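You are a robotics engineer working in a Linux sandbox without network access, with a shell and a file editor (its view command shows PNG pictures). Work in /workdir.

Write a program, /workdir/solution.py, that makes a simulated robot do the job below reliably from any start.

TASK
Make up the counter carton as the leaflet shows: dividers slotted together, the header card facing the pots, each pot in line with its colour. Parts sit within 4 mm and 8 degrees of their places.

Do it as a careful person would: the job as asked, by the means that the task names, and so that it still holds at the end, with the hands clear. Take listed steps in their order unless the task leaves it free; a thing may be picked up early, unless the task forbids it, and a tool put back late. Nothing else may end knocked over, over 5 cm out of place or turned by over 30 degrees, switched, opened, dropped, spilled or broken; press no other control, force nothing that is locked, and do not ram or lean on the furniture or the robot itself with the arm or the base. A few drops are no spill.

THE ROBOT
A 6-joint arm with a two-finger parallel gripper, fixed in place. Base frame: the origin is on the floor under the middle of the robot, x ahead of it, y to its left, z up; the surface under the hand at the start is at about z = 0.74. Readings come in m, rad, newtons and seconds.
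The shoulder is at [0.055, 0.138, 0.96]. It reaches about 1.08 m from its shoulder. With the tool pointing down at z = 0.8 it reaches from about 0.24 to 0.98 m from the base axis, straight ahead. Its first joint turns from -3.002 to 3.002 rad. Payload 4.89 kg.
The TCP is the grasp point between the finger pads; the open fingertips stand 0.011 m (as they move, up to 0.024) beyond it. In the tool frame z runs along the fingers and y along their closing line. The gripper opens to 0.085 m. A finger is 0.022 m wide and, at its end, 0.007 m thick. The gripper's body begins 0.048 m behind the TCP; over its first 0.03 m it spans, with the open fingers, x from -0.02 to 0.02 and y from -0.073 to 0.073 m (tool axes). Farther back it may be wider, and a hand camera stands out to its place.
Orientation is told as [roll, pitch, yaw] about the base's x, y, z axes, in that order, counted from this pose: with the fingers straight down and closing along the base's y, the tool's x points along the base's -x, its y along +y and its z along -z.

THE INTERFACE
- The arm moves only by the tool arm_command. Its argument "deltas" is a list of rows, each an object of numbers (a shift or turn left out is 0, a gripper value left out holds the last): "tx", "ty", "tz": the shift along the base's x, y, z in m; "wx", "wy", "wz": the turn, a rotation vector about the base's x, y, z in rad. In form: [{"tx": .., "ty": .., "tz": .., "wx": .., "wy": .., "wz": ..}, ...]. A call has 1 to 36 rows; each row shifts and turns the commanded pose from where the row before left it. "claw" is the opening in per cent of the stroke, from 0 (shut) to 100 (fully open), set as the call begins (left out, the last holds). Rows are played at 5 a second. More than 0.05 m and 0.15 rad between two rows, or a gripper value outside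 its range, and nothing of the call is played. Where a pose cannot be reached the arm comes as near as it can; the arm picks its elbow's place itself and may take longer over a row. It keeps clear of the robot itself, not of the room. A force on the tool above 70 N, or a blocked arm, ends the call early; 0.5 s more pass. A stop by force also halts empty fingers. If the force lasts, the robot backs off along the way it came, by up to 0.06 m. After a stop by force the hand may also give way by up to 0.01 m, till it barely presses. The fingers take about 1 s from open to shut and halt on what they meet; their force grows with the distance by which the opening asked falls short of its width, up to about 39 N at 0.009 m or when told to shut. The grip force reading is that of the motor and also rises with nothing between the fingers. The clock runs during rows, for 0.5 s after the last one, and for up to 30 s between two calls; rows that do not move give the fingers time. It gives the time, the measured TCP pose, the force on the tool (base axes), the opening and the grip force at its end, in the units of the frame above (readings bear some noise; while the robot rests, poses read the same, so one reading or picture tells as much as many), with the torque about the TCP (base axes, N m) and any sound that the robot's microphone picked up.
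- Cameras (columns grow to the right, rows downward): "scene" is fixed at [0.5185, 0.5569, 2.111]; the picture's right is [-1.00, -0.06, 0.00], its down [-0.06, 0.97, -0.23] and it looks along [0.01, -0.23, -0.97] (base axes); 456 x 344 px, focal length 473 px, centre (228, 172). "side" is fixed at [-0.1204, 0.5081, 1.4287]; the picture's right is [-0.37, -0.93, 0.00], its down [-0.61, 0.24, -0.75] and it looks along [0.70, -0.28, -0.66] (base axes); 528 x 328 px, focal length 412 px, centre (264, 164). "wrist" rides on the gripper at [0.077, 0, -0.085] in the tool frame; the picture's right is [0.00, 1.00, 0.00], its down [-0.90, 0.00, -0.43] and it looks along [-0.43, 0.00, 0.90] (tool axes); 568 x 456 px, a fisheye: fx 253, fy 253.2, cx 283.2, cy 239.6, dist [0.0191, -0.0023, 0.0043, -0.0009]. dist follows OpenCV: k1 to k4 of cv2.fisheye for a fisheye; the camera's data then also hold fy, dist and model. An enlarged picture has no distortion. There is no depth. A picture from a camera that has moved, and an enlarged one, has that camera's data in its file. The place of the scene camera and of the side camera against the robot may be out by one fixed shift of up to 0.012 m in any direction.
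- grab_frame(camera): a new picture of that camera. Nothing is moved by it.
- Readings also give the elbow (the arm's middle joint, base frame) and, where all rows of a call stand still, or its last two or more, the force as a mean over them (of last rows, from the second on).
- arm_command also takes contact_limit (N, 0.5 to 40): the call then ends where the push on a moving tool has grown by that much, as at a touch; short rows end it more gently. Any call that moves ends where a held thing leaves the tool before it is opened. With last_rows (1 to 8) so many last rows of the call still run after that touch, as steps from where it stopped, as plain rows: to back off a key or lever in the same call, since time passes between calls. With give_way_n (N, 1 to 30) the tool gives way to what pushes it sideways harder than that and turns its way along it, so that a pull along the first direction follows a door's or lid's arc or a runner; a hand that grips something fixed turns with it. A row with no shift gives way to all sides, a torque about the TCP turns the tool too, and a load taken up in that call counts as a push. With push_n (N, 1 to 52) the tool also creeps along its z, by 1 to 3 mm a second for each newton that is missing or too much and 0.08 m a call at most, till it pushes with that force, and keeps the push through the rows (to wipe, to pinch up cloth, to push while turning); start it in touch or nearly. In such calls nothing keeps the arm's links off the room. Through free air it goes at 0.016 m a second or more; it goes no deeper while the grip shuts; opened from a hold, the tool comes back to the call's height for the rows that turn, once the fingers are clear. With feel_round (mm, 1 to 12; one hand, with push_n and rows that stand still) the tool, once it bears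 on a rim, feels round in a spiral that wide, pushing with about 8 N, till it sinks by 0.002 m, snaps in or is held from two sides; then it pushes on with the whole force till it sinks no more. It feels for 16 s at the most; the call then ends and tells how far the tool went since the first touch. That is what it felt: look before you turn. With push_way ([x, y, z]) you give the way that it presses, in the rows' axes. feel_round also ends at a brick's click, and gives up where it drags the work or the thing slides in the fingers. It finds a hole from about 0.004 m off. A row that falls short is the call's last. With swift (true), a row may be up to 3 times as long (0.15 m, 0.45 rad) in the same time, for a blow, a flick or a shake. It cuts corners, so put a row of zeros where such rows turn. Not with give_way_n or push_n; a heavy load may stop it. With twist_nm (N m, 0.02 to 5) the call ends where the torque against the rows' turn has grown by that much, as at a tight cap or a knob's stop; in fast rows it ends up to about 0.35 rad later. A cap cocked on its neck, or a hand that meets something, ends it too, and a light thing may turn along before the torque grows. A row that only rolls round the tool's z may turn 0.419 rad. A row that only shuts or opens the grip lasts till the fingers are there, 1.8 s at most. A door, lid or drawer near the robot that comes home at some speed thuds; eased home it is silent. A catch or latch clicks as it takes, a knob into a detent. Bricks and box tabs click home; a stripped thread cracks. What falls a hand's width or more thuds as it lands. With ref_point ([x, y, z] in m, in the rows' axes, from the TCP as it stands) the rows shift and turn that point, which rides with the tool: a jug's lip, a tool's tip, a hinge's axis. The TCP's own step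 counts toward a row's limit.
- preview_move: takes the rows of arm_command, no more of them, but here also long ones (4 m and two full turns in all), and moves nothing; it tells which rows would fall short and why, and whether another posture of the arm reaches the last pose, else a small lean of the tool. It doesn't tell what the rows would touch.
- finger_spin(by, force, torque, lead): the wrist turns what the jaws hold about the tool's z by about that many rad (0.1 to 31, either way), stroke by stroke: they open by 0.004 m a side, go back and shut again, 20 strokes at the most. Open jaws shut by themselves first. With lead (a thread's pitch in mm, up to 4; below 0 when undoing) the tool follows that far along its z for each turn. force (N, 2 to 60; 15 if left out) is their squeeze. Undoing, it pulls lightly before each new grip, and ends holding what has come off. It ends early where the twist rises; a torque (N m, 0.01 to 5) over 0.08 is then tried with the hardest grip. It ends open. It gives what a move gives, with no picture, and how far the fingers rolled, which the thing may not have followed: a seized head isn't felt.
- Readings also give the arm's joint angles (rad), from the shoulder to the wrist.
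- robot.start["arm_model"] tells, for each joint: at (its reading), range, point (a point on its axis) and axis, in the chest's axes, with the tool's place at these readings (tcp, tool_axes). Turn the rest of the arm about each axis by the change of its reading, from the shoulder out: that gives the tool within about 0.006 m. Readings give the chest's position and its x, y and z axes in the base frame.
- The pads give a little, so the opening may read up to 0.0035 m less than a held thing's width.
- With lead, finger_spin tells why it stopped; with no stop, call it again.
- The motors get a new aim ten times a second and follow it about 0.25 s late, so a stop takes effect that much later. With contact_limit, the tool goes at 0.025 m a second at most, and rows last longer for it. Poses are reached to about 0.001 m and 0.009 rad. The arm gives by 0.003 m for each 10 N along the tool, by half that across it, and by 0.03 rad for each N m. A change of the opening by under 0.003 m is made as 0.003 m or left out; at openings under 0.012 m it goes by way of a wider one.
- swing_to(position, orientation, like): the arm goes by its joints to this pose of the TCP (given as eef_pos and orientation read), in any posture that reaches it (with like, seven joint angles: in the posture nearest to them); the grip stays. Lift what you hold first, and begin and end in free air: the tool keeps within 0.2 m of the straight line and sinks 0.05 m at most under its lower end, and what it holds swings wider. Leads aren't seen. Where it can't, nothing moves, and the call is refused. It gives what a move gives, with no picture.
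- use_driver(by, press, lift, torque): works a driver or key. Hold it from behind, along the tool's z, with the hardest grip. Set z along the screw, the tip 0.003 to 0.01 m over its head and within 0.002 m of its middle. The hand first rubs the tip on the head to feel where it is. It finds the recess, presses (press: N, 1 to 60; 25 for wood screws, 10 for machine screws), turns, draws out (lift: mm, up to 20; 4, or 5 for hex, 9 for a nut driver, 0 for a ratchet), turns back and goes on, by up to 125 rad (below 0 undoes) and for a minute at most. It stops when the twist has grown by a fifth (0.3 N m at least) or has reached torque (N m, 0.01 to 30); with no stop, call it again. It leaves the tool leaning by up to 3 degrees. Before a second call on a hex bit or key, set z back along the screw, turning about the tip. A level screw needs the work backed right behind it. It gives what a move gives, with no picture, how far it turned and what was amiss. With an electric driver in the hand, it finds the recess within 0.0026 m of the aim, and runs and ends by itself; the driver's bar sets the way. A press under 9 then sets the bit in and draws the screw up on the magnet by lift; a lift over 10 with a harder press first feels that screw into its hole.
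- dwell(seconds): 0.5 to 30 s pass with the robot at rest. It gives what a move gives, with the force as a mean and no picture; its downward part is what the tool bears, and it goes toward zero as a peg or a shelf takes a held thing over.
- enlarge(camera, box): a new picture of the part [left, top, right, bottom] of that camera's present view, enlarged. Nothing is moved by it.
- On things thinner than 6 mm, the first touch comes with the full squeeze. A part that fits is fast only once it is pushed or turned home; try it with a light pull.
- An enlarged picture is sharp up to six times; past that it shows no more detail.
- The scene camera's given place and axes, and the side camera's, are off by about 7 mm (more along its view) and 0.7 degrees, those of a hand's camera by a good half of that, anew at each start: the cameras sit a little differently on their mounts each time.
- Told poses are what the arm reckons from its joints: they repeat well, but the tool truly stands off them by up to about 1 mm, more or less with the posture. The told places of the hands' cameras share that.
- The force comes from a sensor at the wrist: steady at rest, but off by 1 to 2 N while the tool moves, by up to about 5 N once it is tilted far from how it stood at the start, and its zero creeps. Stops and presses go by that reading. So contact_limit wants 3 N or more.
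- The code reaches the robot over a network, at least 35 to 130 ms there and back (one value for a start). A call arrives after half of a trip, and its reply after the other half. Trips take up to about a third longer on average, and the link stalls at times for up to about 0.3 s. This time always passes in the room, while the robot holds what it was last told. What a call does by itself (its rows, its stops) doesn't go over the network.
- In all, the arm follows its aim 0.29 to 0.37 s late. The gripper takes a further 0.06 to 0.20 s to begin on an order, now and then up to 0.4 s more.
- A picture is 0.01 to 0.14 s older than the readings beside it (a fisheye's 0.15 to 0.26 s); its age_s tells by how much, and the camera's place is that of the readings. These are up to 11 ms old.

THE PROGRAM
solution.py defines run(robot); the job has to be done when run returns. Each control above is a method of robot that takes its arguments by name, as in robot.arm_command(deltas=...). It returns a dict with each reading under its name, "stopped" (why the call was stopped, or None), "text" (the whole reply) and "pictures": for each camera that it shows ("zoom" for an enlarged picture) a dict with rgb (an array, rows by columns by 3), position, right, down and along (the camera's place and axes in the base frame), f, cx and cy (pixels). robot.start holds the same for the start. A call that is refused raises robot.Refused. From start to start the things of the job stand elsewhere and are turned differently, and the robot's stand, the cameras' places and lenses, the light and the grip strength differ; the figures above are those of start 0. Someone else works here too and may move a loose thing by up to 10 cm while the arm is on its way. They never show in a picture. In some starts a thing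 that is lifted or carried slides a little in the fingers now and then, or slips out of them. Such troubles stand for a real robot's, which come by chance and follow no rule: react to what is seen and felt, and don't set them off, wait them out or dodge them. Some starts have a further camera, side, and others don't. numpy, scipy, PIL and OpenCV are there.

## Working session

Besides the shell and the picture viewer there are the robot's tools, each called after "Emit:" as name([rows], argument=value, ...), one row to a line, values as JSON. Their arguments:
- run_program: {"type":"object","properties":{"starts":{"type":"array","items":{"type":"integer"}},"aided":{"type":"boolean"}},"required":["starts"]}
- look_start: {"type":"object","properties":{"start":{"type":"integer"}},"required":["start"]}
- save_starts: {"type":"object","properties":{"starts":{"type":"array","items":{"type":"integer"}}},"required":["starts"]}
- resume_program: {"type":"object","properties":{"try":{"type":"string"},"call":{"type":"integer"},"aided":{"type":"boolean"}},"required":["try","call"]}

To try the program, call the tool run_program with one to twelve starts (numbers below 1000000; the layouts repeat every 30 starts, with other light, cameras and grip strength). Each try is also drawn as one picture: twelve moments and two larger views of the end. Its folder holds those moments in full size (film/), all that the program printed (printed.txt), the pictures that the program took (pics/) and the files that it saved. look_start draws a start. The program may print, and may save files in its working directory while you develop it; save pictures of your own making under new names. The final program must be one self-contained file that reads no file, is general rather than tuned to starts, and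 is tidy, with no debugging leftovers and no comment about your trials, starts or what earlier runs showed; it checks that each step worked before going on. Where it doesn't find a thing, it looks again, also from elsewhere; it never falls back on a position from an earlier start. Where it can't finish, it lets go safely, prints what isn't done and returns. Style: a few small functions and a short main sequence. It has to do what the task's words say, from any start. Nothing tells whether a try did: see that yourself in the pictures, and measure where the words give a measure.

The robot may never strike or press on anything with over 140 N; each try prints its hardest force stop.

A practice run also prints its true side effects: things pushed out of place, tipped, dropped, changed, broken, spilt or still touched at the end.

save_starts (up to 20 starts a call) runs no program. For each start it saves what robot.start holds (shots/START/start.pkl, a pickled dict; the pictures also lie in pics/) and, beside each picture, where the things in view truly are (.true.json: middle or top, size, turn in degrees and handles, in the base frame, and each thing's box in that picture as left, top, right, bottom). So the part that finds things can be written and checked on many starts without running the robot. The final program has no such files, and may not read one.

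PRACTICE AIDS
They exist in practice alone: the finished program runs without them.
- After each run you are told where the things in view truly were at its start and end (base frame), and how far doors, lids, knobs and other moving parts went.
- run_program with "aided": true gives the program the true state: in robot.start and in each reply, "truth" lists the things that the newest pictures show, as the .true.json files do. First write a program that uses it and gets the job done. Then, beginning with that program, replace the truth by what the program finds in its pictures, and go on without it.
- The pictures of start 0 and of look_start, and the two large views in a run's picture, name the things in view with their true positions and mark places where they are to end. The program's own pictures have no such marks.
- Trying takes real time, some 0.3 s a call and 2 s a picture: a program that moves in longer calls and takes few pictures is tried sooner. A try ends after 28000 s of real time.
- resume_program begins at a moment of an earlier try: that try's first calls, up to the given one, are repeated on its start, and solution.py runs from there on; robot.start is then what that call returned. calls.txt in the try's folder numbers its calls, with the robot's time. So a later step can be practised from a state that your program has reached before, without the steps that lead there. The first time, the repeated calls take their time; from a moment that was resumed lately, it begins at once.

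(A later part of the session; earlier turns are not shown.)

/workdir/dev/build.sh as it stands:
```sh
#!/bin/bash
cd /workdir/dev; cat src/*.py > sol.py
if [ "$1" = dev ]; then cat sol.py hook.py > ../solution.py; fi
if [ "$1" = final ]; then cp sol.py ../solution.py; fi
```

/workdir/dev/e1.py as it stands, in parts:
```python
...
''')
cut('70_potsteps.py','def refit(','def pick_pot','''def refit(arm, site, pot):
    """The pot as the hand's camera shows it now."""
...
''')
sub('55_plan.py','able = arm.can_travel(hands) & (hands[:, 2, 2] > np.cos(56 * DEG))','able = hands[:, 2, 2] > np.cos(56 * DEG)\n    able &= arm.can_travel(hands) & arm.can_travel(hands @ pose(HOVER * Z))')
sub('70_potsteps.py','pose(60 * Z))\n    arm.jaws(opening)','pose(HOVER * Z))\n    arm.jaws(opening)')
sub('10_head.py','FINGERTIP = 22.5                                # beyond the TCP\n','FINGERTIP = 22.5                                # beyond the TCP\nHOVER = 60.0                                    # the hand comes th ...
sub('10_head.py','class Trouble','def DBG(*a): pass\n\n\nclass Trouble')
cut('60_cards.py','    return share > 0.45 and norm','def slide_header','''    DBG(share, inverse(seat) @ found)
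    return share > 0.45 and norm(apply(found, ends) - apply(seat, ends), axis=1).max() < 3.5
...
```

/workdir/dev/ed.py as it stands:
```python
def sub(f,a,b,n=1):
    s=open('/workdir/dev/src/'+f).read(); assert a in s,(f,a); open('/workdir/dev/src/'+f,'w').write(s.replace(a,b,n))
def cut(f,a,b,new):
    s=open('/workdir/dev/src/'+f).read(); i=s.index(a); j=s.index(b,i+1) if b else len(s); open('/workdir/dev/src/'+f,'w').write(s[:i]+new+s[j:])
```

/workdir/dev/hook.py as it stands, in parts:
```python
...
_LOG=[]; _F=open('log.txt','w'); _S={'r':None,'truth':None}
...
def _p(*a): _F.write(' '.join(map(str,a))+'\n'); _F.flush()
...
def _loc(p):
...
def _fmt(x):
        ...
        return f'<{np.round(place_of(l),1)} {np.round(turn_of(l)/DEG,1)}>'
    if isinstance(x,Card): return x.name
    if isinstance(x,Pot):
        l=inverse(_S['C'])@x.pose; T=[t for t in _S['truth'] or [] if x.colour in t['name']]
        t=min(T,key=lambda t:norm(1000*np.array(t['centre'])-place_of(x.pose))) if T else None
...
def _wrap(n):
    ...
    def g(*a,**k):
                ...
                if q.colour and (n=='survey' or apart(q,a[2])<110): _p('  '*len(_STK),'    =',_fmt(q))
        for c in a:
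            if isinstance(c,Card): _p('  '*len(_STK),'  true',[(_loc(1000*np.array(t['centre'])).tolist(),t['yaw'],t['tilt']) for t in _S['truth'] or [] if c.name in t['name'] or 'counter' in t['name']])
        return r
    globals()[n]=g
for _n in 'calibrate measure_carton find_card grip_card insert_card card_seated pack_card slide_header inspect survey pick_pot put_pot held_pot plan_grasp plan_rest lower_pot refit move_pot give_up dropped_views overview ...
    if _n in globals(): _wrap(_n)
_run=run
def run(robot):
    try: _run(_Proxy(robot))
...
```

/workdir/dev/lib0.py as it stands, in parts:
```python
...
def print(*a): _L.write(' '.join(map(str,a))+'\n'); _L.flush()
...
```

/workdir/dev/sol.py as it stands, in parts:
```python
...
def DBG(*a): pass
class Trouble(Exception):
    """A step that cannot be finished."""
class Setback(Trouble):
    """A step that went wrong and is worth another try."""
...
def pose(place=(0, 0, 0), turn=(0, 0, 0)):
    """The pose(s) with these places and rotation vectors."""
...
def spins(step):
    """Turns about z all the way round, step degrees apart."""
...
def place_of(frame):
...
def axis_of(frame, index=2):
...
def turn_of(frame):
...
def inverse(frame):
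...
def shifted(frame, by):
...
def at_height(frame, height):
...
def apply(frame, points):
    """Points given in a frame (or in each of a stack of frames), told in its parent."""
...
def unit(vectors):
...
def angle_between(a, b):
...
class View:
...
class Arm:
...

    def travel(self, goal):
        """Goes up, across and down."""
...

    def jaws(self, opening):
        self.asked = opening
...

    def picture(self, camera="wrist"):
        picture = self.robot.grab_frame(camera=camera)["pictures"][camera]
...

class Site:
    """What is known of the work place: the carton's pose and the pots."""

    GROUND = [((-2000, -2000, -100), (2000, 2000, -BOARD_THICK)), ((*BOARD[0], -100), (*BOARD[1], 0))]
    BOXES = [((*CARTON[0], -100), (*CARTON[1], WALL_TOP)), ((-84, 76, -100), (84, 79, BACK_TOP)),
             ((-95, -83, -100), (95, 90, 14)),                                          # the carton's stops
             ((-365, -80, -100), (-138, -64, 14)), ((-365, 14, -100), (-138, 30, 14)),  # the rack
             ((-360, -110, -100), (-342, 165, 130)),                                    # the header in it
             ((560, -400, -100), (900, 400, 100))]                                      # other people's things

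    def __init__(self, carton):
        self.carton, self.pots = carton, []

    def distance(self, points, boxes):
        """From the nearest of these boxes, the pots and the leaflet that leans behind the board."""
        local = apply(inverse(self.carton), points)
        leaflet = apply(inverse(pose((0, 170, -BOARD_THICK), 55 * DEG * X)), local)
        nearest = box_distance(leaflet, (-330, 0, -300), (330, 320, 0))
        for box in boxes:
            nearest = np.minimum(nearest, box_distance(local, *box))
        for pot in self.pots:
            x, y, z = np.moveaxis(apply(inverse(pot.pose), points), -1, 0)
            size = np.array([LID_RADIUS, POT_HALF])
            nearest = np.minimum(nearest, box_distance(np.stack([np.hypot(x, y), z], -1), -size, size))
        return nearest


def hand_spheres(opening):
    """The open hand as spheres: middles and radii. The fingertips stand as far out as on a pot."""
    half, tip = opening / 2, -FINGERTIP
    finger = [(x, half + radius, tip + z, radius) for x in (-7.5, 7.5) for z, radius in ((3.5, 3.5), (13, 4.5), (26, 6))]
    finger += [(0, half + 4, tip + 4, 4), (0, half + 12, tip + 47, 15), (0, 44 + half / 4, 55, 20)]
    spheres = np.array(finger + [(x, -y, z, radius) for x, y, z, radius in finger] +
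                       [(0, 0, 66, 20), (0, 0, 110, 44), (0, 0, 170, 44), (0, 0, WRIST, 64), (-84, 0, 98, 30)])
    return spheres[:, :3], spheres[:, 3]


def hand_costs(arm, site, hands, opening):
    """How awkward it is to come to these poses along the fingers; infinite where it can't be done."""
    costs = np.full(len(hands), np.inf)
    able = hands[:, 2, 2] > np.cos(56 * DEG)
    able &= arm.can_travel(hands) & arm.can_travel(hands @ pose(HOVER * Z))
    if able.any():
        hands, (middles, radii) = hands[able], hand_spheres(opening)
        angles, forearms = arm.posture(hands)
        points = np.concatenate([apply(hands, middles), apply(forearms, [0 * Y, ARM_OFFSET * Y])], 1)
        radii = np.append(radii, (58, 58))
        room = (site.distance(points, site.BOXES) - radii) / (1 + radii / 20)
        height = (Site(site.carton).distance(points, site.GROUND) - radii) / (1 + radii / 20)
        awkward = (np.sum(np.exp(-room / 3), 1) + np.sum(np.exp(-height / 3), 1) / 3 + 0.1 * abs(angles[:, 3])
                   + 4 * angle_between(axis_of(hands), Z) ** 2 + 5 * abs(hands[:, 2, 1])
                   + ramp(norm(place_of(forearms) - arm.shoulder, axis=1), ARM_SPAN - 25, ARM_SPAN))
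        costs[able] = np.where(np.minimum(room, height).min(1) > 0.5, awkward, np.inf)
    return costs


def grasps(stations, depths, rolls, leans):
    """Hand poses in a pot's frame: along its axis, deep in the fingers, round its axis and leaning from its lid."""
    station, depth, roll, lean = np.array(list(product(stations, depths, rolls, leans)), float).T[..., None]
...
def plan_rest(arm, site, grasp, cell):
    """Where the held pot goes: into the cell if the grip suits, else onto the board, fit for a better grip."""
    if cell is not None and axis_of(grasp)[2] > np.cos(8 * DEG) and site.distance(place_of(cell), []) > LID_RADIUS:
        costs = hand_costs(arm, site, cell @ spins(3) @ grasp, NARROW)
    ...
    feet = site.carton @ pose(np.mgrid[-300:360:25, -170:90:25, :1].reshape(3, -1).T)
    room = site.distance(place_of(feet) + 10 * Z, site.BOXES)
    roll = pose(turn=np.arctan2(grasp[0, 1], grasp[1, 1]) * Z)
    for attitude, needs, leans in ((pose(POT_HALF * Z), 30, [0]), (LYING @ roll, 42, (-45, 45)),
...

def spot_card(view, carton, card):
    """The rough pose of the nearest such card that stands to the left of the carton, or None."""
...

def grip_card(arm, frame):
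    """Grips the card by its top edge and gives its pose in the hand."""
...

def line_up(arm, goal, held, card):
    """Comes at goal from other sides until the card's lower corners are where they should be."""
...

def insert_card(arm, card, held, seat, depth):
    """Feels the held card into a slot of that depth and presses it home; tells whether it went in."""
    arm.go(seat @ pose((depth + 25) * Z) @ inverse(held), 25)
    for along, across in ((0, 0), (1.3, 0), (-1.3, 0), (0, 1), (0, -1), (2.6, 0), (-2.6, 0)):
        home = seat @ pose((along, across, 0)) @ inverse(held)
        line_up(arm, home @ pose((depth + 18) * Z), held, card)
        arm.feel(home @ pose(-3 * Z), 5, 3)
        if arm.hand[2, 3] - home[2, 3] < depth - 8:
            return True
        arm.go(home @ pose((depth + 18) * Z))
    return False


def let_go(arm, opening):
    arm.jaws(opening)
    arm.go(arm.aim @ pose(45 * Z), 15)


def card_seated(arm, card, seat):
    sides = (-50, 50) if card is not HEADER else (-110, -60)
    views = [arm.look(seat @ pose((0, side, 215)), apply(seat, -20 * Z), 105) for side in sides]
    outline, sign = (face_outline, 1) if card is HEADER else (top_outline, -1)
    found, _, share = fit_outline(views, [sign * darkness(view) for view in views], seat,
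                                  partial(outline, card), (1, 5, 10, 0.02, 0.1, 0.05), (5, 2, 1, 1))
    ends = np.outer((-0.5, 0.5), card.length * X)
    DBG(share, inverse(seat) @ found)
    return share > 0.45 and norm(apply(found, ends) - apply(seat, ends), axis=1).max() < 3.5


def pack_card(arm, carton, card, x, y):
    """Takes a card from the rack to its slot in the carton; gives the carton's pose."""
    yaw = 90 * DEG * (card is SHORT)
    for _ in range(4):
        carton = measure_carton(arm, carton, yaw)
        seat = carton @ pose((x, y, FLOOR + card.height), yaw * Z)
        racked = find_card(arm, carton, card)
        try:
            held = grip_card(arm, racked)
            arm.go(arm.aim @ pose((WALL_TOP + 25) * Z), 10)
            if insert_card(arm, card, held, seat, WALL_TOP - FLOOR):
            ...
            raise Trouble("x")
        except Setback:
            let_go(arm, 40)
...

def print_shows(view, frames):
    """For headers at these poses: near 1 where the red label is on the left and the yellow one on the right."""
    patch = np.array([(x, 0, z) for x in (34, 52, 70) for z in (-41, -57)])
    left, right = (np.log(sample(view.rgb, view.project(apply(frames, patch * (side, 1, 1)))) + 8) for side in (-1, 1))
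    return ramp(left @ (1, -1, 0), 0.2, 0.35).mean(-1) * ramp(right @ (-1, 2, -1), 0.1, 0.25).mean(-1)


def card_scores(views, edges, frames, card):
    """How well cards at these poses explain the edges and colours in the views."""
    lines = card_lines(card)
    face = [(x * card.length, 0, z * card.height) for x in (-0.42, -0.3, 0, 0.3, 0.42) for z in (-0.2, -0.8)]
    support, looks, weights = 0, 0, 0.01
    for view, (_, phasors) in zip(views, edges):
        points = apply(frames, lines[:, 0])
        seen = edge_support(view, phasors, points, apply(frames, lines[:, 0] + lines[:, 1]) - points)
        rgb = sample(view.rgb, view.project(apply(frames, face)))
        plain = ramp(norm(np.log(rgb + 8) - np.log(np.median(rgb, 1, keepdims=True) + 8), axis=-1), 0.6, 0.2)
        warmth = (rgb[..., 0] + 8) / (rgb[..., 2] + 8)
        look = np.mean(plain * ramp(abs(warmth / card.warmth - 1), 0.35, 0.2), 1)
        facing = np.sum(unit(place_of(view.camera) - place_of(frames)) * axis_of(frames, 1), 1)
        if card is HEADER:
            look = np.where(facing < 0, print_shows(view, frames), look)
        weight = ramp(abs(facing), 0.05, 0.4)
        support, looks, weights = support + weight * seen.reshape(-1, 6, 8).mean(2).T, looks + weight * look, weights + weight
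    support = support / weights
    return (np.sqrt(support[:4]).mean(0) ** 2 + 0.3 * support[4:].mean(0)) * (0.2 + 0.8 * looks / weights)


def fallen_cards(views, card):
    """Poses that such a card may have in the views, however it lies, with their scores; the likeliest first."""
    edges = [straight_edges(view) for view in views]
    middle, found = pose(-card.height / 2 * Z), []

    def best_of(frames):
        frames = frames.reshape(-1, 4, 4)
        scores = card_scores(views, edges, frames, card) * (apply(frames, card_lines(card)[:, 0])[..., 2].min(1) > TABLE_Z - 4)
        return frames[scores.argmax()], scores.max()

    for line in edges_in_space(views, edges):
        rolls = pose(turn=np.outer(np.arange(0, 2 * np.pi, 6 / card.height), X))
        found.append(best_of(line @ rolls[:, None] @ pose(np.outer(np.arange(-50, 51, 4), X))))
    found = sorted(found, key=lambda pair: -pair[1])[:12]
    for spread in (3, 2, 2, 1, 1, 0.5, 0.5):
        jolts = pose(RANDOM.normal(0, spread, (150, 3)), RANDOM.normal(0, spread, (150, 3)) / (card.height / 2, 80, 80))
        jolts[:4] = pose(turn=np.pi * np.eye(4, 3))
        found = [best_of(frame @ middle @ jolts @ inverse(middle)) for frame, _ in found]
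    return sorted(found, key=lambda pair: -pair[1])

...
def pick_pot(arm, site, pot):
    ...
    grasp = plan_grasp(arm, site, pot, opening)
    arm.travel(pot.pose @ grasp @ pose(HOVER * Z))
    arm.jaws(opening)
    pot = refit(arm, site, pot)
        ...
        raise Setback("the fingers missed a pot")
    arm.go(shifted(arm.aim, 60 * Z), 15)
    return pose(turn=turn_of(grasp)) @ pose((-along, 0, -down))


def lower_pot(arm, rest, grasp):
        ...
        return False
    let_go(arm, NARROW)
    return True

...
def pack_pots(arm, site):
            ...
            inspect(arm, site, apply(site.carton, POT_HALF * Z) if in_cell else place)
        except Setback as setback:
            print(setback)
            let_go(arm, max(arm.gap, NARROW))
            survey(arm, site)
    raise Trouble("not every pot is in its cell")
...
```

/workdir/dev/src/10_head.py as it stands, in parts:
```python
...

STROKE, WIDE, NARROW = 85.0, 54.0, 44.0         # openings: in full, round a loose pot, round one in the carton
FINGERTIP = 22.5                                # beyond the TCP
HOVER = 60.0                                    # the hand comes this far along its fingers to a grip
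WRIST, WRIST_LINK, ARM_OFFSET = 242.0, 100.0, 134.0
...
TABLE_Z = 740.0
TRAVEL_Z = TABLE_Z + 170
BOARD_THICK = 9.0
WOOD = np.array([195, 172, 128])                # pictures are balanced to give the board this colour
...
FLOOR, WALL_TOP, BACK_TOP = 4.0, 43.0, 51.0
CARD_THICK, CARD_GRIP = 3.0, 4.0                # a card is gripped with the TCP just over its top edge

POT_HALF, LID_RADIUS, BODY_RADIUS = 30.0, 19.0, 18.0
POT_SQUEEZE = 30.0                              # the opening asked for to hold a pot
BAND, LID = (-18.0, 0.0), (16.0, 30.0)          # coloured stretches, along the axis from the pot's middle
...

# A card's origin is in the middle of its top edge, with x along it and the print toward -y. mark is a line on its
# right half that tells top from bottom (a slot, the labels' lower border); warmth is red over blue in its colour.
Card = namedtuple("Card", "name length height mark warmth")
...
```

```bash
cd /workdir/dev; cat > e2.py <<'E'
from ed import *
# ---- constants
sub('10_head.py','FINGERTIP = 22.5                                # beyond the TCP\n','FINGERTIP, SHUT_TIP = 22.5, 24.0                # beyond the TCP: round a pot, and on a card\n')
sub('10_head.py','CARD_THICK, CARD_GRIP','RACK_SLOTS, RACK_ROWS = (-150, -200, -250, -300, -352), (-72, 22)    # x and y of the rack\'s pairs of blocks\nCARD_THICK, CARD_GRIP')
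# ---- arm
cut('35_arm.py','    def travel(','    def jaws','''    def travel(self, goal, height=TRAVEL_Z):
        """Goes up to that height at least, across and down."""
        if self.aim[2, 3] < height - 2:
            self.go(at_height(self.aim, height))
        if goal[2, 3] < height:
            self.go(at_height(goal, height))
        self.go(goal)

''')
sub('35_arm.py','    def picture(','''    def let_go(self, opening):
        self.jaws(opening)
        self.move(self.aim @ pose(45 * Z), 15)

    def come_free(self):
        """After a setback: lowers what the hand may hold until it rests on something, and lets go."""
        if self.gap > self.asked + 1.5:
            self.feel(at_height(self.aim, TABLE_Z + FINGERTIP), 4)
        self.let_go(max(self.gap + 7, 14))

    def picture(''')
# ---- site
cut('55_plan.py','class Site','def hand_spheres','''class Site:
    """What is known of the work place: the carton's pose, the pots, where cards stand, and grips that failed."""

    GROUND = [((-2000, -2000, -100), (2000, 2000, -BOARD_THICK)), ((*BOARD[0], -100), (*BOARD[1], 0))]
    BOXES = [((-84, -72, 0), (-81, 79, WALL_TOP)), ((81, -72, 0), (84, 79, WALL_TOP)),      # the carton's walls,
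             ((-84, -72, 0), (84, -69, WALL_TOP)), ((-84, 69, 0), (84, 79, WALL_TOP)),
             ((-84, 76, 0), (84, 79, BACK_TOP)), ((*CARTON[0], 0), (*CARTON[1], FLOOR)),    # its back and floor,
             ((-95, -35, 0), (-84, 35, 14)), ((84, -35, 0), (95, 35, 14)),                  # its stops
             ((-50, -83, 0), (50, -72, 14)), ((-50, 79, 0), (50, 90, 14)),
             ((560, -400, -100), (900, 400, 100))]                                          # other people's things
    BOXES += [((x - 7, y - 6, 0), (x + 7, y + 6, 20 if x == RACK_SLOTS[-1] else 12))
              for x, y in product(RACK_SLOTS, RACK_ROWS)]

    def __init__(self, carton):
        self.carton, self.pots, self.failed = carton, [], []
        self.cards = [(carton @ pose((x, np.mean(RACK_ROWS), card.height), 90 * DEG * Z), card)
                      for x, card in zip(RACK_SLOTS, [LONG] * 4 + [HEADER])]    # the most that the rack may hold

    def forget_card(self, frame):
        del self.cards[np.argmin([norm(place_of(other - frame)) for other, _ in self.cards])]

    def height(self, points):
        return np.min([box_distance(apply(inverse(self.carton), points), *box) for box in self.GROUND], 0)

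    def distance(self, points):
        """From the nearest thing that stands on the table, the leaflet behind the board included."""
        local = apply(inverse(self.carton), points)
        leaflet = apply(inverse(pose((0, 170, -BOARD_THICK), 55 * DEG * X)), local)
        nearest = box_distance(leaflet, (-330, 0, -300), (330, 320, 0))
        for box in self.BOXES:
            nearest = np.minimum(nearest, box_distance(local, *box))
        for frame, card in self.cards:
            size = np.array([card.length, CARD_THICK, card.height]) / 2
            nearest = np.minimum(nearest, box_distance(apply(inverse(frame), points) + size * Z, -size, size))
        for pot in self.pots:
            x, y, z = np.moveaxis(apply(inverse(pot.pose), points), -1, 0)
            size = np.array([LID_RADIUS, POT_HALF])
            nearest = np.minimum(nearest, box_distance(np.stack([np.hypot(x, y), z], -1), -size, size))
        return nearest


''')
cut('55_plan.py','def hand_costs','def grasps','''def hand_costs(arm, site, hands, opening):
    """How awkward it is to come to these poses along the fingers; infinite where it can't be done."""
    costs = np.full(len(hands), np.inf)
    able = hands[:, 2, 2] > np.cos(58 * DEG)
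    able &= arm.can_travel(hands) & arm.can_travel(hands @ pose(HOVER * Z))
    if able.any():
        hands, (middles, radii) = hands[able], hand_spheres(opening)
        angles, forearms = arm.posture(hands)
        points = np.concatenate([apply(hands, middles), apply(forearms, [0 * Y, ARM_OFFSET * Y])], 1)
        radii = np.append(radii, (58, 58))
        room, height = (np.array([site.distance(points), site.height(points)]) - radii) / (1 + radii / 20)
        awkward = (np.sum(np.exp(-room / 3), 1) + np.sum(np.exp(-height / 3), 1) / 3 + 0.1 * abs(angles[:, 3])
                   + 4 * angle_between(axis_of(hands), Z) ** 2 + 5 * abs(hands[:, 2, 1])
                   + ramp(norm(place_of(forearms) - arm.shoulder, axis=1), ARM_SPAN - 25, ARM_SPAN))
        for failed in site.failed:
            awkward += 2 * ramp(norm(apply(hands - failed, middles), axis=-1).mean(1), 25, 0)
        costs[able] = np.where(np.minimum(room, height).min(1) > 0.5, awkward, np.inf)
    return costs


''')
sub('55_plan.py','site.distance(place_of(cell), []) > LID_RADIUS','site.distance(place_of(cell)) > LID_RADIUS - 2')
sub('55_plan.py','    room = site.distance(place_of(feet) + 10 * Z, site.BOXES)\n','    room = site.distance(place_of(feet) + 10 * Z)\n')
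sub('70_potsteps.py','    let_go(arm, NARROW)\n','    arm.let_go(NARROW)\n')
sub('70_potsteps.py','            print(setback)\n            let_go(arm, max(arm.gap, NARROW))\n','            arm.come_free()\n')
sub('70_potsteps.py','except Setback as setback:','except Setback:')
sub('70_potsteps.py','    arm.travel(pot.pose @ grasp @ pose(HOVER * Z))\n','    site.failed.append(pot.pose @ grasp)\n    arm.travel(pot.pose @ grasp @ pose(HOVER * Z))\n')
sub('70_potsteps.py','    arm.go(shifted(arm.aim, 60 * Z), 15)\n','    arm.go(shifted(arm.aim, 60 * Z), 15)\n    site.failed.pop()\n')
# ---- cards
cut('60_cards.py','def spot_card','def grip_card','''def print_shows(view, frames):
    """For headers at these poses: near 1 where the red label is on the left and the yellow one on the right."""
    patch = np.array([(x, 0, z) for x in (34, 52, 70) for z in (-41, -57)])
    left, right = (np.log(sample(view.rgb, view.project(apply(frames, patch * (side, 1, 1)))) + 8) for side in (-1, 1))
    return ramp(left @ (1, -1, 0), 0.2, 0.35).mean(-1) * ramp(right @ (-1, 2, -1), 0.1, 0.25).mean(-1)


def spot_card(view, carton, card, span):
    """The rough pose of the nearest such card that stands in that stretch of the rack, or None."""
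    x, y = np.mgrid[span[0]:span[1]:1.5, -130:130:2.5].reshape(2, -1)
    frames = carton @ pose(np.stack([x, y, 0 * x + card.height], 1), 90 * DEG * Z)
    outline, image = face_outline(card, -Y)[::2], darkness(view)
    inside, outside = (sample(image, view.project(apply(frames, outline[:, 0] + by * outline[:, 2]))) for by in (-3, 3))
    scores = ramp(inside - outside, 0.02, 0.2).reshape(len(frames), 3, -1).mean(2).min(1)
    good = scores > max(0.4, 0.7 * scores.max())
    return frames[np.argmax(scores * (x > x[good].max() - 15))] if good.any() else None


def find_card(arm, carton, card, span=(-420, -100)):
    """The pose of a card that stands the right way up in that stretch of the rack, or None."""
    for eye in ((-40, -25, 330), (-150, 30, 380), (-100, -80, 280)):
        view = arm.look(carton @ pose(eye, 90 * DEG * Z), apply(carton, (-250, 0, 60)), 200)
        frame = spot_card(view, carton, card, span)
        if frame is None:
            continue
        views = [arm.look(frame @ pose((0, side, 215)), apply(frame, -20 * Z), 105) for side in (-70, 70)]
        frame, _, share = fit_outline(views, [darkness(view) for view in views], frame,
                                      partial(face_outline, card), (5, 5, 2, 0.02, 0, 0.05), (4, 2, 1, 1))
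        for view, turned in zip(views, frame @ spins(180)):
            DBG(share, print_shows(view, turned))
            if share > 0.6 and (card is not HEADER or print_shows(view, turned) > 0.25):
                return turned
    return None


''')
cut('60_cards.py','def grip_card','def line_up','''def grip_card(arm, carton, frame):
    """Grips a card in the rack by its top edge and gives its pose in the hand."""
    facing = spins(180)[int(axis_of(frame, 0) @ axis_of(carton, 1) < 0)]
    level = pose(place_of(frame), turn_of(frame @ facing) * Z)
    arm.jaws(17)
    arm.travel(level @ pose(36 * Z))
    if arm.feel(level @ pose(CARD_GRIP * Z), 6):
        raise Setback("the fingers met something beside a card")
    along, _, down = place_of(inverse(arm.hand) @ frame)
    pinch(arm)
    return pose((along, 0, down)) @ facing


def pinch(arm):
    arm.jaws(0)
    if not arm.holds(CARD_THICK):
        raise Setback("the fingers missed a card")


''')
cut('60_cards.py','def insert_card',None,'''def insert_card(arm, card, held, seat, depth):
    """Carries the held card low to a slot of that depth, feels it in and presses it home; tells whether it went in."""
    above = seat @ pose(CARRY * Z) @ inverse(held)
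    if arm.aim[2, 3] < above[2, 3] - 5:
        arm.go(at_height(arm.aim, above[2, 3]), 10)
    arm.go(above, 25)
    for along, across in ((0, 0), (1.3, 0), (-1.3, 0), (0, 1), (0, -1), (2.6, 0), (-2.6, 0)):
        home = seat @ pose((along, across, 0)) @ inverse(held)
        line_up(arm, home @ pose((depth + 18) * Z), held, card)
        arm.feel(home @ pose(-3 * Z), 5, 3)
        if not arm.holds(CARD_THICK):
            raise Setback(f"the {card.name} slipped")
        if arm.hand[2, 3] - home[2, 3] < 0.7 * depth:
            return True
        arm.go(home @ pose((depth + 18) * Z))
    return False


def card_seated(arm, card, seat):
    """Tells whether the card is seen to stand at its seat, the header with its print to the front."""
    sides = (-110, -60) if card is HEADER else (-50, 50)
    views = [arm.look(seat @ pose((0, side, 215)), apply(seat, -20 * Z), 105) for side in sides]
    outline, sign = (face_outline, 1) if card is HEADER else (top_outline, -1)
    found, _, share = fit_outline(views, [sign * darkness(view) for view in views], seat,
                                  partial(outline, card), (1, 5, 10, 0.02, 0.1, 0.05), (5, 2, 1, 1))
    off = apply(found - seat, np.outer((-0.5, 0.5), card.length * X))
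    DBG(share, inverse(seat) @ found, print_shows(views[0], seat))
    if card is HEADER and print_shows(views[0], seat) < 0.25:
        return False
    return share > 0.45 and norm(off, axis=1).max() < 6 and off[:, 2].max() < 3.5


def rack_slot(carton, frame, card):
    """Where a card that leans in the rack would stand if it were straight."""
    x, y, _ = apply(inverse(carton) @ frame, -card.height * Z)
    return carton @ pose((x, y, card.height), 90 * DEG * Z)


''')
sub('10_head.py','\nPOT_HALF, LID','CARRY = 64.0                                    # a card is carried this high over its slot\n\nPOT_HALF, LID')
cut('62_fallen.py','def print_shows','def card_scores','')
cut('62_fallen.py','def card_scores',None,'''def card_scores(views, edges, frames, card):
    """How well cards at these poses explain the edges and colours in the views: about 1 for a true card."""
    lines = card_lines(card)
    face = [(x * card.length, 0, z * card.height) for x in (-0.42, -0.3, 0, 0.3, 0.42) for z in (-0.2, -0.8)]
    points, normals = apply(frames, lines[:, 0]), axis_of(frames, 1)
    tangents = apply(frames, lines[:, 0] + lines[:, 1]) - points
    support, looks, weights = 0, 0, 0.01
    for view, (_, phasors) in zip(views, edges):
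        facing = np.sum(unit(place_of(view.camera) - place_of(frames)) * normals, 1)
        near_face = points + (CARD_THICK / 2 * np.sign(facing)[:, None] * normals)[:, None]
        seen = edge_support(view, phasors, near_face, tangents).reshape(len(frames), 6, -1).mean(2).T
        rgb = sample(view.rgb, view.project(apply(frames, face))) + 8
        plain = ramp(norm(np.log(rgb / np.median(rgb, 1, keepdims=True)), axis=-1), 0.6, 0.2)
        look = np.mean(plain * ramp(abs(rgb[..., 0] / rgb[..., 2] / card.warmth - 1), 0.35, 0.2), 1)
        if card is HEADER:
            look = np.where(facing < 0, print_shows(view, frames), look)
        weight = ramp(abs(facing), 0.05, 0.4)
        support, looks, weights = support + weight * seen, looks + weight * look, weights + weight
    support = support / weights
    return (np.sqrt(support[:4]).mean(0) ** 2 + 0.3 * support[4:].mean(0)) * (0.2 + 0.8 * looks / weights)


def match_card(views, site, card, last):
    """The likeliest pose of a loose card, however it lies, and its score. Of equals it takes the one turned like last."""
    edges = [straight_edges(view) for view in views]
    middle = pose(-card.height / 2 * Z)

    def best_of(frames):
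        able = apply(frames, card_lines(card)[:, 0])[..., 2].min(1) > TABLE_Z - 4
        for other, kind in site.cards:
            local = inverse(other @ pose(-kind.height / 2 * Z)) @ frames @ middle
            able &= (norm(place_of(local) * (0.3, 1, 0.5), axis=1) > 7) | (abs(local[:, 1, 1]) < 0.95)
        scores = np.zeros(len(frames))
        if able.any():
            scores[able] = card_scores(views, edges, frames[able], card) + 0.03 * frames[able, :3, 0] @ last[:3, 0]
        return scores.max(), frames[scores.argmax()]

    rolls = pose(turn=np.outer(np.arange(0, 2 * np.pi, 6 / card.height), X))
    guesses = (rolls[:, None] @ pose(np.outer(np.arange(-45, 46, 5), X))).reshape(-1, 4, 4)
    found = [(0, last)] + [best_of(line @ guesses) for line in edges_in_space(views, edges)]
    for spread in (3, 2, 2, 1, 1, 0.5, 0.5):
        jolts = pose(*RANDOM.normal(0, spread, (2, 150, 3)) / [[(1, 1, 1)], [(card.height / 2, 80, 80)]])
        jolts[:4] = pose(turn=np.pi * np.eye(4, 3))
        found = sorted(found, key=lambda pair: -pair[0])[:12]
        found = [best_of(frame @ middle @ jolts @ inverse(middle)) for _, frame in found]
    return max(found, key=lambda pair: pair[0])


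def find_fallen(arm, site, card, last):
    """Looks all round the place where the hand last had the card, then round places beside it."""
    arm.jaws(STROKE)
    found = []
    for offset in ((0, 0), (-90, 0), (60, -70), (0, 90)):
        x, y = np.clip(place_of(inverse(site.carton) @ last)[:2] + offset, (-420, -200), (150, 80))
        target = site.carton @ pose((x, y, 30), 90 * DEG * Z)
        leans = 32 * DEG * axis_of(pose(turn=15 * DEG * Z) @ spins(60), 0)
        eyes = target @ pose(turn=leans) @ pose(370 * Z, 13 * DEG * Y)
        views = [arm.look(eye, place_of(target), 165) for eye in eyes]
        found.append(match_card(views, site, card, last))
        score, frame = max(found, key=lambda pair: pair[0])
        DBG(*found[-1])
        if score > 0.8 - 0.1 * len(found):
            return frame
    raise Trouble(f"the {card.name} fell and was not found again")


# ---------------------------------------------------------------- picking up a fallen card

def card_side(card, side):
    """A frame in the middle of one of a card's edges with z outward, and the card's width and height from there.

    Side 0 is the top edge, 1 and -1 are the ends, 2 is the bottom edge.
    """
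    wide, tall = (card.height, card.length) if side % 2 else (card.length, card.height)
    return pose(-card.height / 2 * Z, side * 90 * DEG * Y) @ pose(tall / 2 * Z), wide, tall


def edge_grip(along, depth, slant):
    """The hand's pose in the frame of a card's side, with the fingertips that deep on its faces."""
    return pose(along * X - depth * Z, slant * DEG * Y) @ pose(SHUT_TIP * Z)


def plan_pinch(arm, site, frame, card):
    """The best way to take a loose card by its faces, or None.

    The jaws may be skewed against a card that lies low: one finger then goes under its edge and tips it up.
    """
    plans = []
    for turned, side in product(frame @ spins(180), (0, 1, -1, 2)):
        rim, wide, _ = card_side(card, side)
        options = product(np.linspace(-1, 1, 11) * (wide / 2 - 5), (5, 9, 14), (-40, -20, 0, 20, 40), range(-42, 43, 6))
        along, depth, slant, skew = np.array(list(options), float).T[..., None]
        grips = edge_grip(along, depth, slant)
        hands = turned @ rim @ pose(turn=skew * DEG * X) @ pose(-np.clip(skew / 3, -10, 10) * Y) @ grips
        costs = hand_costs(arm, site, hands, SCOOP) + 3 * abs(side)
        costs += (abs(along) / 40 + 40 / depth + abs(slant) / 20 + abs(skew) / 4)[:, 0]
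        best = costs.argmin()
        plans.append(Pinch(costs[best], hands[best], axis_of(turned @ rim), side, grips[best]))
    return min((plan for plan in plans if np.isfinite(plan.cost)), key=lambda plan: plan.cost, default=None)


def nudge_card(arm, site, frame, card):
    """Slides a card that lies too flat toward the board's front, until part of it hangs over; gives its new pose."""
    rims = frame @ np.array([card_side(card, side)[0] for side in range(4)])
    ways = -unit(axis_of(rims) * (1, 1, 0))
    hands = pose(place_of(rims) - 15 * ways + SHUT_TIP * Z, np.outer(np.arctan(-ways[:, 0] / ways[:, 1]), Z))
    costs = (hand_costs(arm, site, shifted(hands, 3 * Z), 0) - 4 * ways @ -axis_of(site.carton, 1)
             + RANDOM.uniform(0, 4, 4))
    if np.isinf(costs.min()):
        raise Setback(f"the hand can't get at the {card.name}")
    hand, way = hands[costs.argmin()], ways[costs.argmin()]
    route = apply(inverse(site.carton), place_of(rims).mean(0) + np.outer(range(300), way))
    push = way * max(np.sum(box_distance(route[:, :2], *BOARD) < -15), 20)
    site.failed.append(hand)
    arm.jaws(0)
    arm.travel(shifted(hand, HOVER * Z))
    if arm.feel(shifted(hand, -6 * Z), 4, 3):
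        arm.go(shifted(arm.aim, Z))
    start = arm.hand
    arm.feel(shifted(arm.aim, push), 6, 5)
    arm.go(shifted(arm.aim, -4 * way))
    return shifted(frame, place_of(arm.hand - start))


def scoop_card(arm, plan):
    """Comes at the card's edge in the card's own plane, pinches it and lifts it."""
    arm.jaws(SCOOP)
    near = shifted(plan.hand, 14 * plan.outward)
    arm.travel(near @ pose(40 * Z), HIGH_Z)
    arm.feel(near, 5, 4)
    if arm.feel(plan.hand, 5, 3) and norm(place_of(arm.hand - plan.hand)) > 6:
        raise Setback("the fingers met something beside a card")
    arm.jaws(0)
    arm.go(shifted(arm.aim, 100 * Z), 8)
    pinch(arm)


def right_card(arm, site, card, side, grip):
    """Stands the held card on the board and slides the loosened fingers round it, edge by edge, to its top."""
    spots = site.carton @ pose([(x, -165, 0) for x in range(-280, 200, 20)])
    lanes = apply(spots, [(x, 0, 40) for x in range(-120, 121, 20)])
    spot = spots[np.argmax(np.minimum(site.distance(lanes).min(1), 90))]
    while True:
        rim, wide, tall = card_side(card, side)
        top, step = spot @ pose(tall * Z), -np.sign(side)
        arm.travel(shifted(top @ grip, 20 * Z), HIGH_Z + tall - LONG.height)
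        arm.feel(shifted(top @ grip, -6 * Z), 3, 2)
        arm.jaws(12)
        grip = edge_grip(step * (wide / 2 - 12), 12 if step else SHUT_TIP - CARD_GRIP, 45 * step)
        arm.go(shifted(arm.aim, -6 * Z))
        arm.go(top @ grip, 8)
        pinch(arm)
        if not step:
            return inverse(grip)
        side += step
        grip = inverse(card_side(card, side)[0]) @ rim @ grip


def recover_card(arm, site, card, slot, last):
    """Gets a card that was lost near last back into its slot in the rack; gives its pose there."""
    x = place_of(inverse(site.carton) @ slot)[0]
    for _ in range(10):
        racked = find_card(arm, site.carton, card, (x - 6, x + 6))
        if racked is not None:
            return racked
        survey(arm, site)
        last = find_fallen(arm, site, card, last)
        plan = plan_pinch(arm, site, last, card)
        try:
            if plan is None:
                last = nudge_card(arm, site, last, card)
                continue
            site.failed.append(plan.hand)
            scoop_card(arm, plan)
            held = right_card(arm, site, card, plan.side, plan.grip)
            insert_card(arm, card, held, slot, RACK_DEPTH)
        except Setback as setback:
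            DBG(str(setback))
        last = last if plan is None else arm.hand
        arm.come_free()
    raise Trouble(f"the {card.name} fell and could not be stood up again")


# ---------------------------------------------------------------- packing cards

def take_stock(arm, site, card):
    """Finds the next such card in the rack; gives its pose and its slot."""
    racked = find_card(arm, site.carton, card)
    if racked is None:
        raise Trouble(f"no {card.name} stands in the rack")
    site.forget_card(racked)
    return racked, rack_slot(site.carton, racked, card)


def pack_card(arm, site, card, x, y):
    """Takes a card from the rack to its seat in the carton."""
    yaw = 90 * DEG * (card is SHORT)
    site.carton = measure_carton(arm, site.carton, yaw)
    racked, slot = take_stock(arm, site, card)
    for _ in range(6):
        seat = site.carton @ pose((x, y, FLOOR + card.height), yaw * Z)
        try:
            held = grip_card(arm, site.carton, racked)
            if not insert_card(arm, card, held, seat, WALL_TOP - FLOOR):
                insert_card(arm, card, held, slot @ pose(turn=turn_of(held)), RACK_DEPTH)
        except Setback as setback:
            DBG(str(setback))
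        last = arm.hand
        arm.come_free()
        if card_seated(arm, card, seat):
            site.cards.append((seat, card))
            return
        racked = recover_card(arm, site, card, slot, last)
        site.carton = measure_carton(arm, site.carton, yaw)
    raise Trouble(f"the {card.name} would not go into its place")


def slide_header(arm, site):
    """Draws the header half out of the rack, where it would be in the hand's way."""
    racked, slot = take_stock(arm, site, HEADER)
    aside = slot @ pose(105 * X)
    try:
        grip_card(arm, site.carton, racked)
        arm.go(slot @ pose((CARD_GRIP + 2) * Z))
        arm.feel(aside @ pose((CARD_GRIP + 2) * Z), 10, 5)
    except Setback as setback:
        DBG(str(setback))
    arm.come_free()
    site.cards.append((recover_card(arm, site, HEADER, aside, aside), HEADER))
    return norm(place_of(site.cards[-1][0] - aside)) < 12


''')
sub('10_head.py','STROKE, WIDE, NARROW = 85.0, 54.0, 44.0         # openings: in full, round a loose pot, round one in the carton\n','STROKE, WIDE, NARROW = 85.0, 54.0, 44.0         # openings: in full, round a loose pot, round one in the carton,\nSCOOP = 24.0                                    # and round the edge of a fallen card\n')
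sub('10_head.py','TRAVEL_Z = TABLE_Z + 170\n','TRAVEL_Z, HIGH_Z = TABLE_Z + 170, TABLE_Z + 220\n')
sub('10_head.py','CARD_THICK, CARD_GRIP','RACK_DEPTH = 14.0\nCARD_THICK, CARD_GRIP')
sub('10_head.py','\n# A card\'s origin','Pinch = namedtuple("Pinch", "cost hand outward side grip")\n\n# A card\'s origin')
open('src/90_main.py','w').write('''# ---------------------------------------------------------------- the job

def clear_rack(arm, site):
    if not any(slide_header(arm, site) for _ in range(3)):
        raise Trouble("the header card could not be drawn aside")


STEPS = (("the back long divider", pack_card, LONG, 0, ROW_PITCH / 2),
         ("drawing the header aside", clear_rack),
         ("the front long divider", pack_card, LONG, 0, -ROW_PITCH / 2),
         ("the right short divider", pack_card, SHORT, COLUMN_PITCH / 2, 0),
         ("the left short divider", pack_card, SHORT, -COLUMN_PITCH / 2, 0),
         ("the pots", pack_pots),
         ("the header card", pack_card, HEADER, 0, POCKET))


def run(robot):
    arm, to_do = Arm(robot), list(STEPS)
    try:
        site = Site(calibrate(arm))
        while to_do:
            _, step, *details = to_do[0]
            step(arm, site, *details)
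            del to_do[0]
        print("The carton is made up.")
    except (Trouble, robot.Refused) as trouble:
        arm.come_free()
        print(f"Stopped: {trouble}. Not done: {', '.join(name for name, *_ in to_do)}.")
    arm.move(at_height(arm.aim, max(arm.aim[2, 3], HIGH_Z)), 40)
''')
sub('10_head.py','RACK_SLOTS, RACK_ROWS','POCKET = 74.0                                   # y of the header\'s pocket\nRACK_SLOTS, RACK_ROWS')
sub('62_fallen.py','    aside = slot @ pose(105 * X)\n','    aside = slot @ pose((80 - place_of(inverse(site.carton) @ slot)[1]) * X)\n')
E
cp -r src src_bak1; python3 e2.py && ./build.sh && python3 -m pyflakes sol.py; python3 -c "import sol"; wc -l sol.py
```

```text
1263 sol.py
python3.13: No module named pyflakes
```

```bash
cd /workdir/dev; python3 - <<'E'
from ed import *
sub('62_fallen.py','''RACK_DEPTH)
        except Setback as setback:
            DBG(str(setback))
        last = arm.hand
        arm.come_free()
''','''RACK_DEPTH)
            arm.let_go(14)
        except Setback as setback:
            DBG(str(setback))
            arm.come_free()
        last = arm.hand
''')
sub('62_fallen.py','''                continue
            site.failed.append(plan.hand)
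            scoop_card(arm, plan)
            held = right_card(arm, site, card, plan.side, plan.grip)
            insert_card(arm, card, held, slot, RACK_DEPTH)
        except Setback as setback:
            DBG(str(setback))
        last = last if plan is None else arm.hand
        arm.come_free()
''','''                continue
            site.failed.append(plan.hand)
            scoop_card(arm, plan)
            held = right_card(arm, site, card, plan.side, plan.grip)
            insert_card(arm, card, held, slot, RACK_DEPTH)
            arm.let_go(14)
        except Setback as setback:
            DBG(str(setback))
            arm.come_free()
        last = last if plan is None else arm.hand @ pose(-70 * Z)
''')
sub('35_arm.py','TABLE_Z + FINGERTIP), 4)','TABLE_Z + FINGERTIP), 4, 2)')
E
cat > drop2.py <<'E'


import os
_R = np.random.default_rng(int.from_bytes(os.urandom(4), 'big')); _N = {}
_ins = insert_card
def insert_card(arm, card, held, seat, depth):
    key = tuple(np.round(_loc(place_of(seat)) / 20))
    if depth > 30 and _N.get(key, 0) < _DROPS[card.name]:
        _N[key] = _N.get(key, 0) + 1
        above = seat @ pose(CARRY * Z) @ inverse(held)
        arm.go(at_height(arm.aim, above[2, 3]), 10)
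        P = arm.path(above, 20); i = int(_R.uniform(0, 0.85) * (len(P) - 2))
        arm.go(P[i], 25); arm.asked = 10
        arm.move(P[min(i + 2, len(P) - 1)], 25, claw=12.0); _p('DROPPED', card.name, i, len(P))
        raise Setback('test drop')
    return _ins(arm, card, held, seat, depth)
_DROPS = {'long divider': 1, 'short divider': 1, 'header card': 1}
STEPS = tuple(s for s in STEPS if s[0] != 'the pots')
E
python3 - <<'E'
s=open('hook.py').read()
s=s.replace('give_up dropped_views overview','find_fallen plan_pinch nudge_card scoop_card right_card recover_card')
s=s.replace("_run=run\n","STEPS=tuple((s[0],globals()[s[1].__name__])+s[2:] for s in STEPS)\n_run=run\n")
s=s.replace("    if isinstance(x,Card): return x.name\n","    if isinstance(x,Card): return x.name\n    if isinstance(x,np.integer): return str(x)\n")
s=s.replace("        for c in a:\n","""        if n=='find_fallen':
            _LOG[-1]['drop']=(a[2].name,[(f,c.name) for f,c in a[1].cards],a[3],r,[tuple(p) for p in a[1].pots])
            m=apply(r,-a[2].height/2*Z); t=min([t for t in _S['truth'] or [] if a[2].name in t['name']],key=lambda t:norm(1000*np.array(t['centre'])-m),default=None)
            _p('  '*len(_STK),'FOUND',a[2].name,_loc(m),round(angle_between(axis_of(r),Z)/DEG),t and ('err',np.round(_loc(m)-_loc(1000*np.array(t['centre']))).tolist(),t['tilt']))
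        for c in a:
""")
open('hook.py','w').write(s)
E
cat > rec.py <<'E'
import sys,re
for r in sys.argv[1:]:
    T=open(r+'/log.txt').read().split('\n'); print('==',r,T[-2]); out=''
    for i,l in enumerate(T):
        s=l.strip()
        if 'DROPPED' in s: out+='\n'+s+' |'
        elif s.startswith('FOUND'): out+='\n     '+re.sub(r'\s+',' ',s[s.index('['):]).replace('.0','')+' sc'+[x for x in T[:i] if 'dbg' in x][-1].strip()[5:9]+' '+[x for x in T[:i] if ' pic' in x][-1].split()[0]
        elif s.startswith('< plan_pinch'): m=re.match(r'< plan_pinch \((\S+), <.*?>, \[.*?\], (-?\d), <\[(.*?)\] \[(.*?)\]',s); out+=' plan:'+(f'c{m[1]} side{m[2]} slant{m[4].split()[1]}' if m else 'none')
        elif s.startswith('< nudge'): out+=' nudged'
        elif s.startswith('< scoop'): out+=' scooped'
        elif s.startswith('< right'): out+=' righted'
        elif s.startswith('< insert'): out+=' ins:'+s.split()[2][0]
        elif s.startswith('< card_seated'): out+=' seat:'+s.split()[2][0]
        elif s.startswith('< find_card') and l.startswith('    '): out+=' rack:'+('N' if 'None' in s else 'Y')
        elif s.startswith('!') and 'test drop' not in s: out+=' '+s.replace('Setback','')[:60]
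        elif 'left the' in s: out+=' SLIP'
    print(out)
E
./build.sh; cat sol.py drop2.py hook.py > ../solution.py; cd /tmp; python3 -c "
import sys; sys.path.insert(0,'/workdir'); import solution; print('ok')"
```

```text
ok
```

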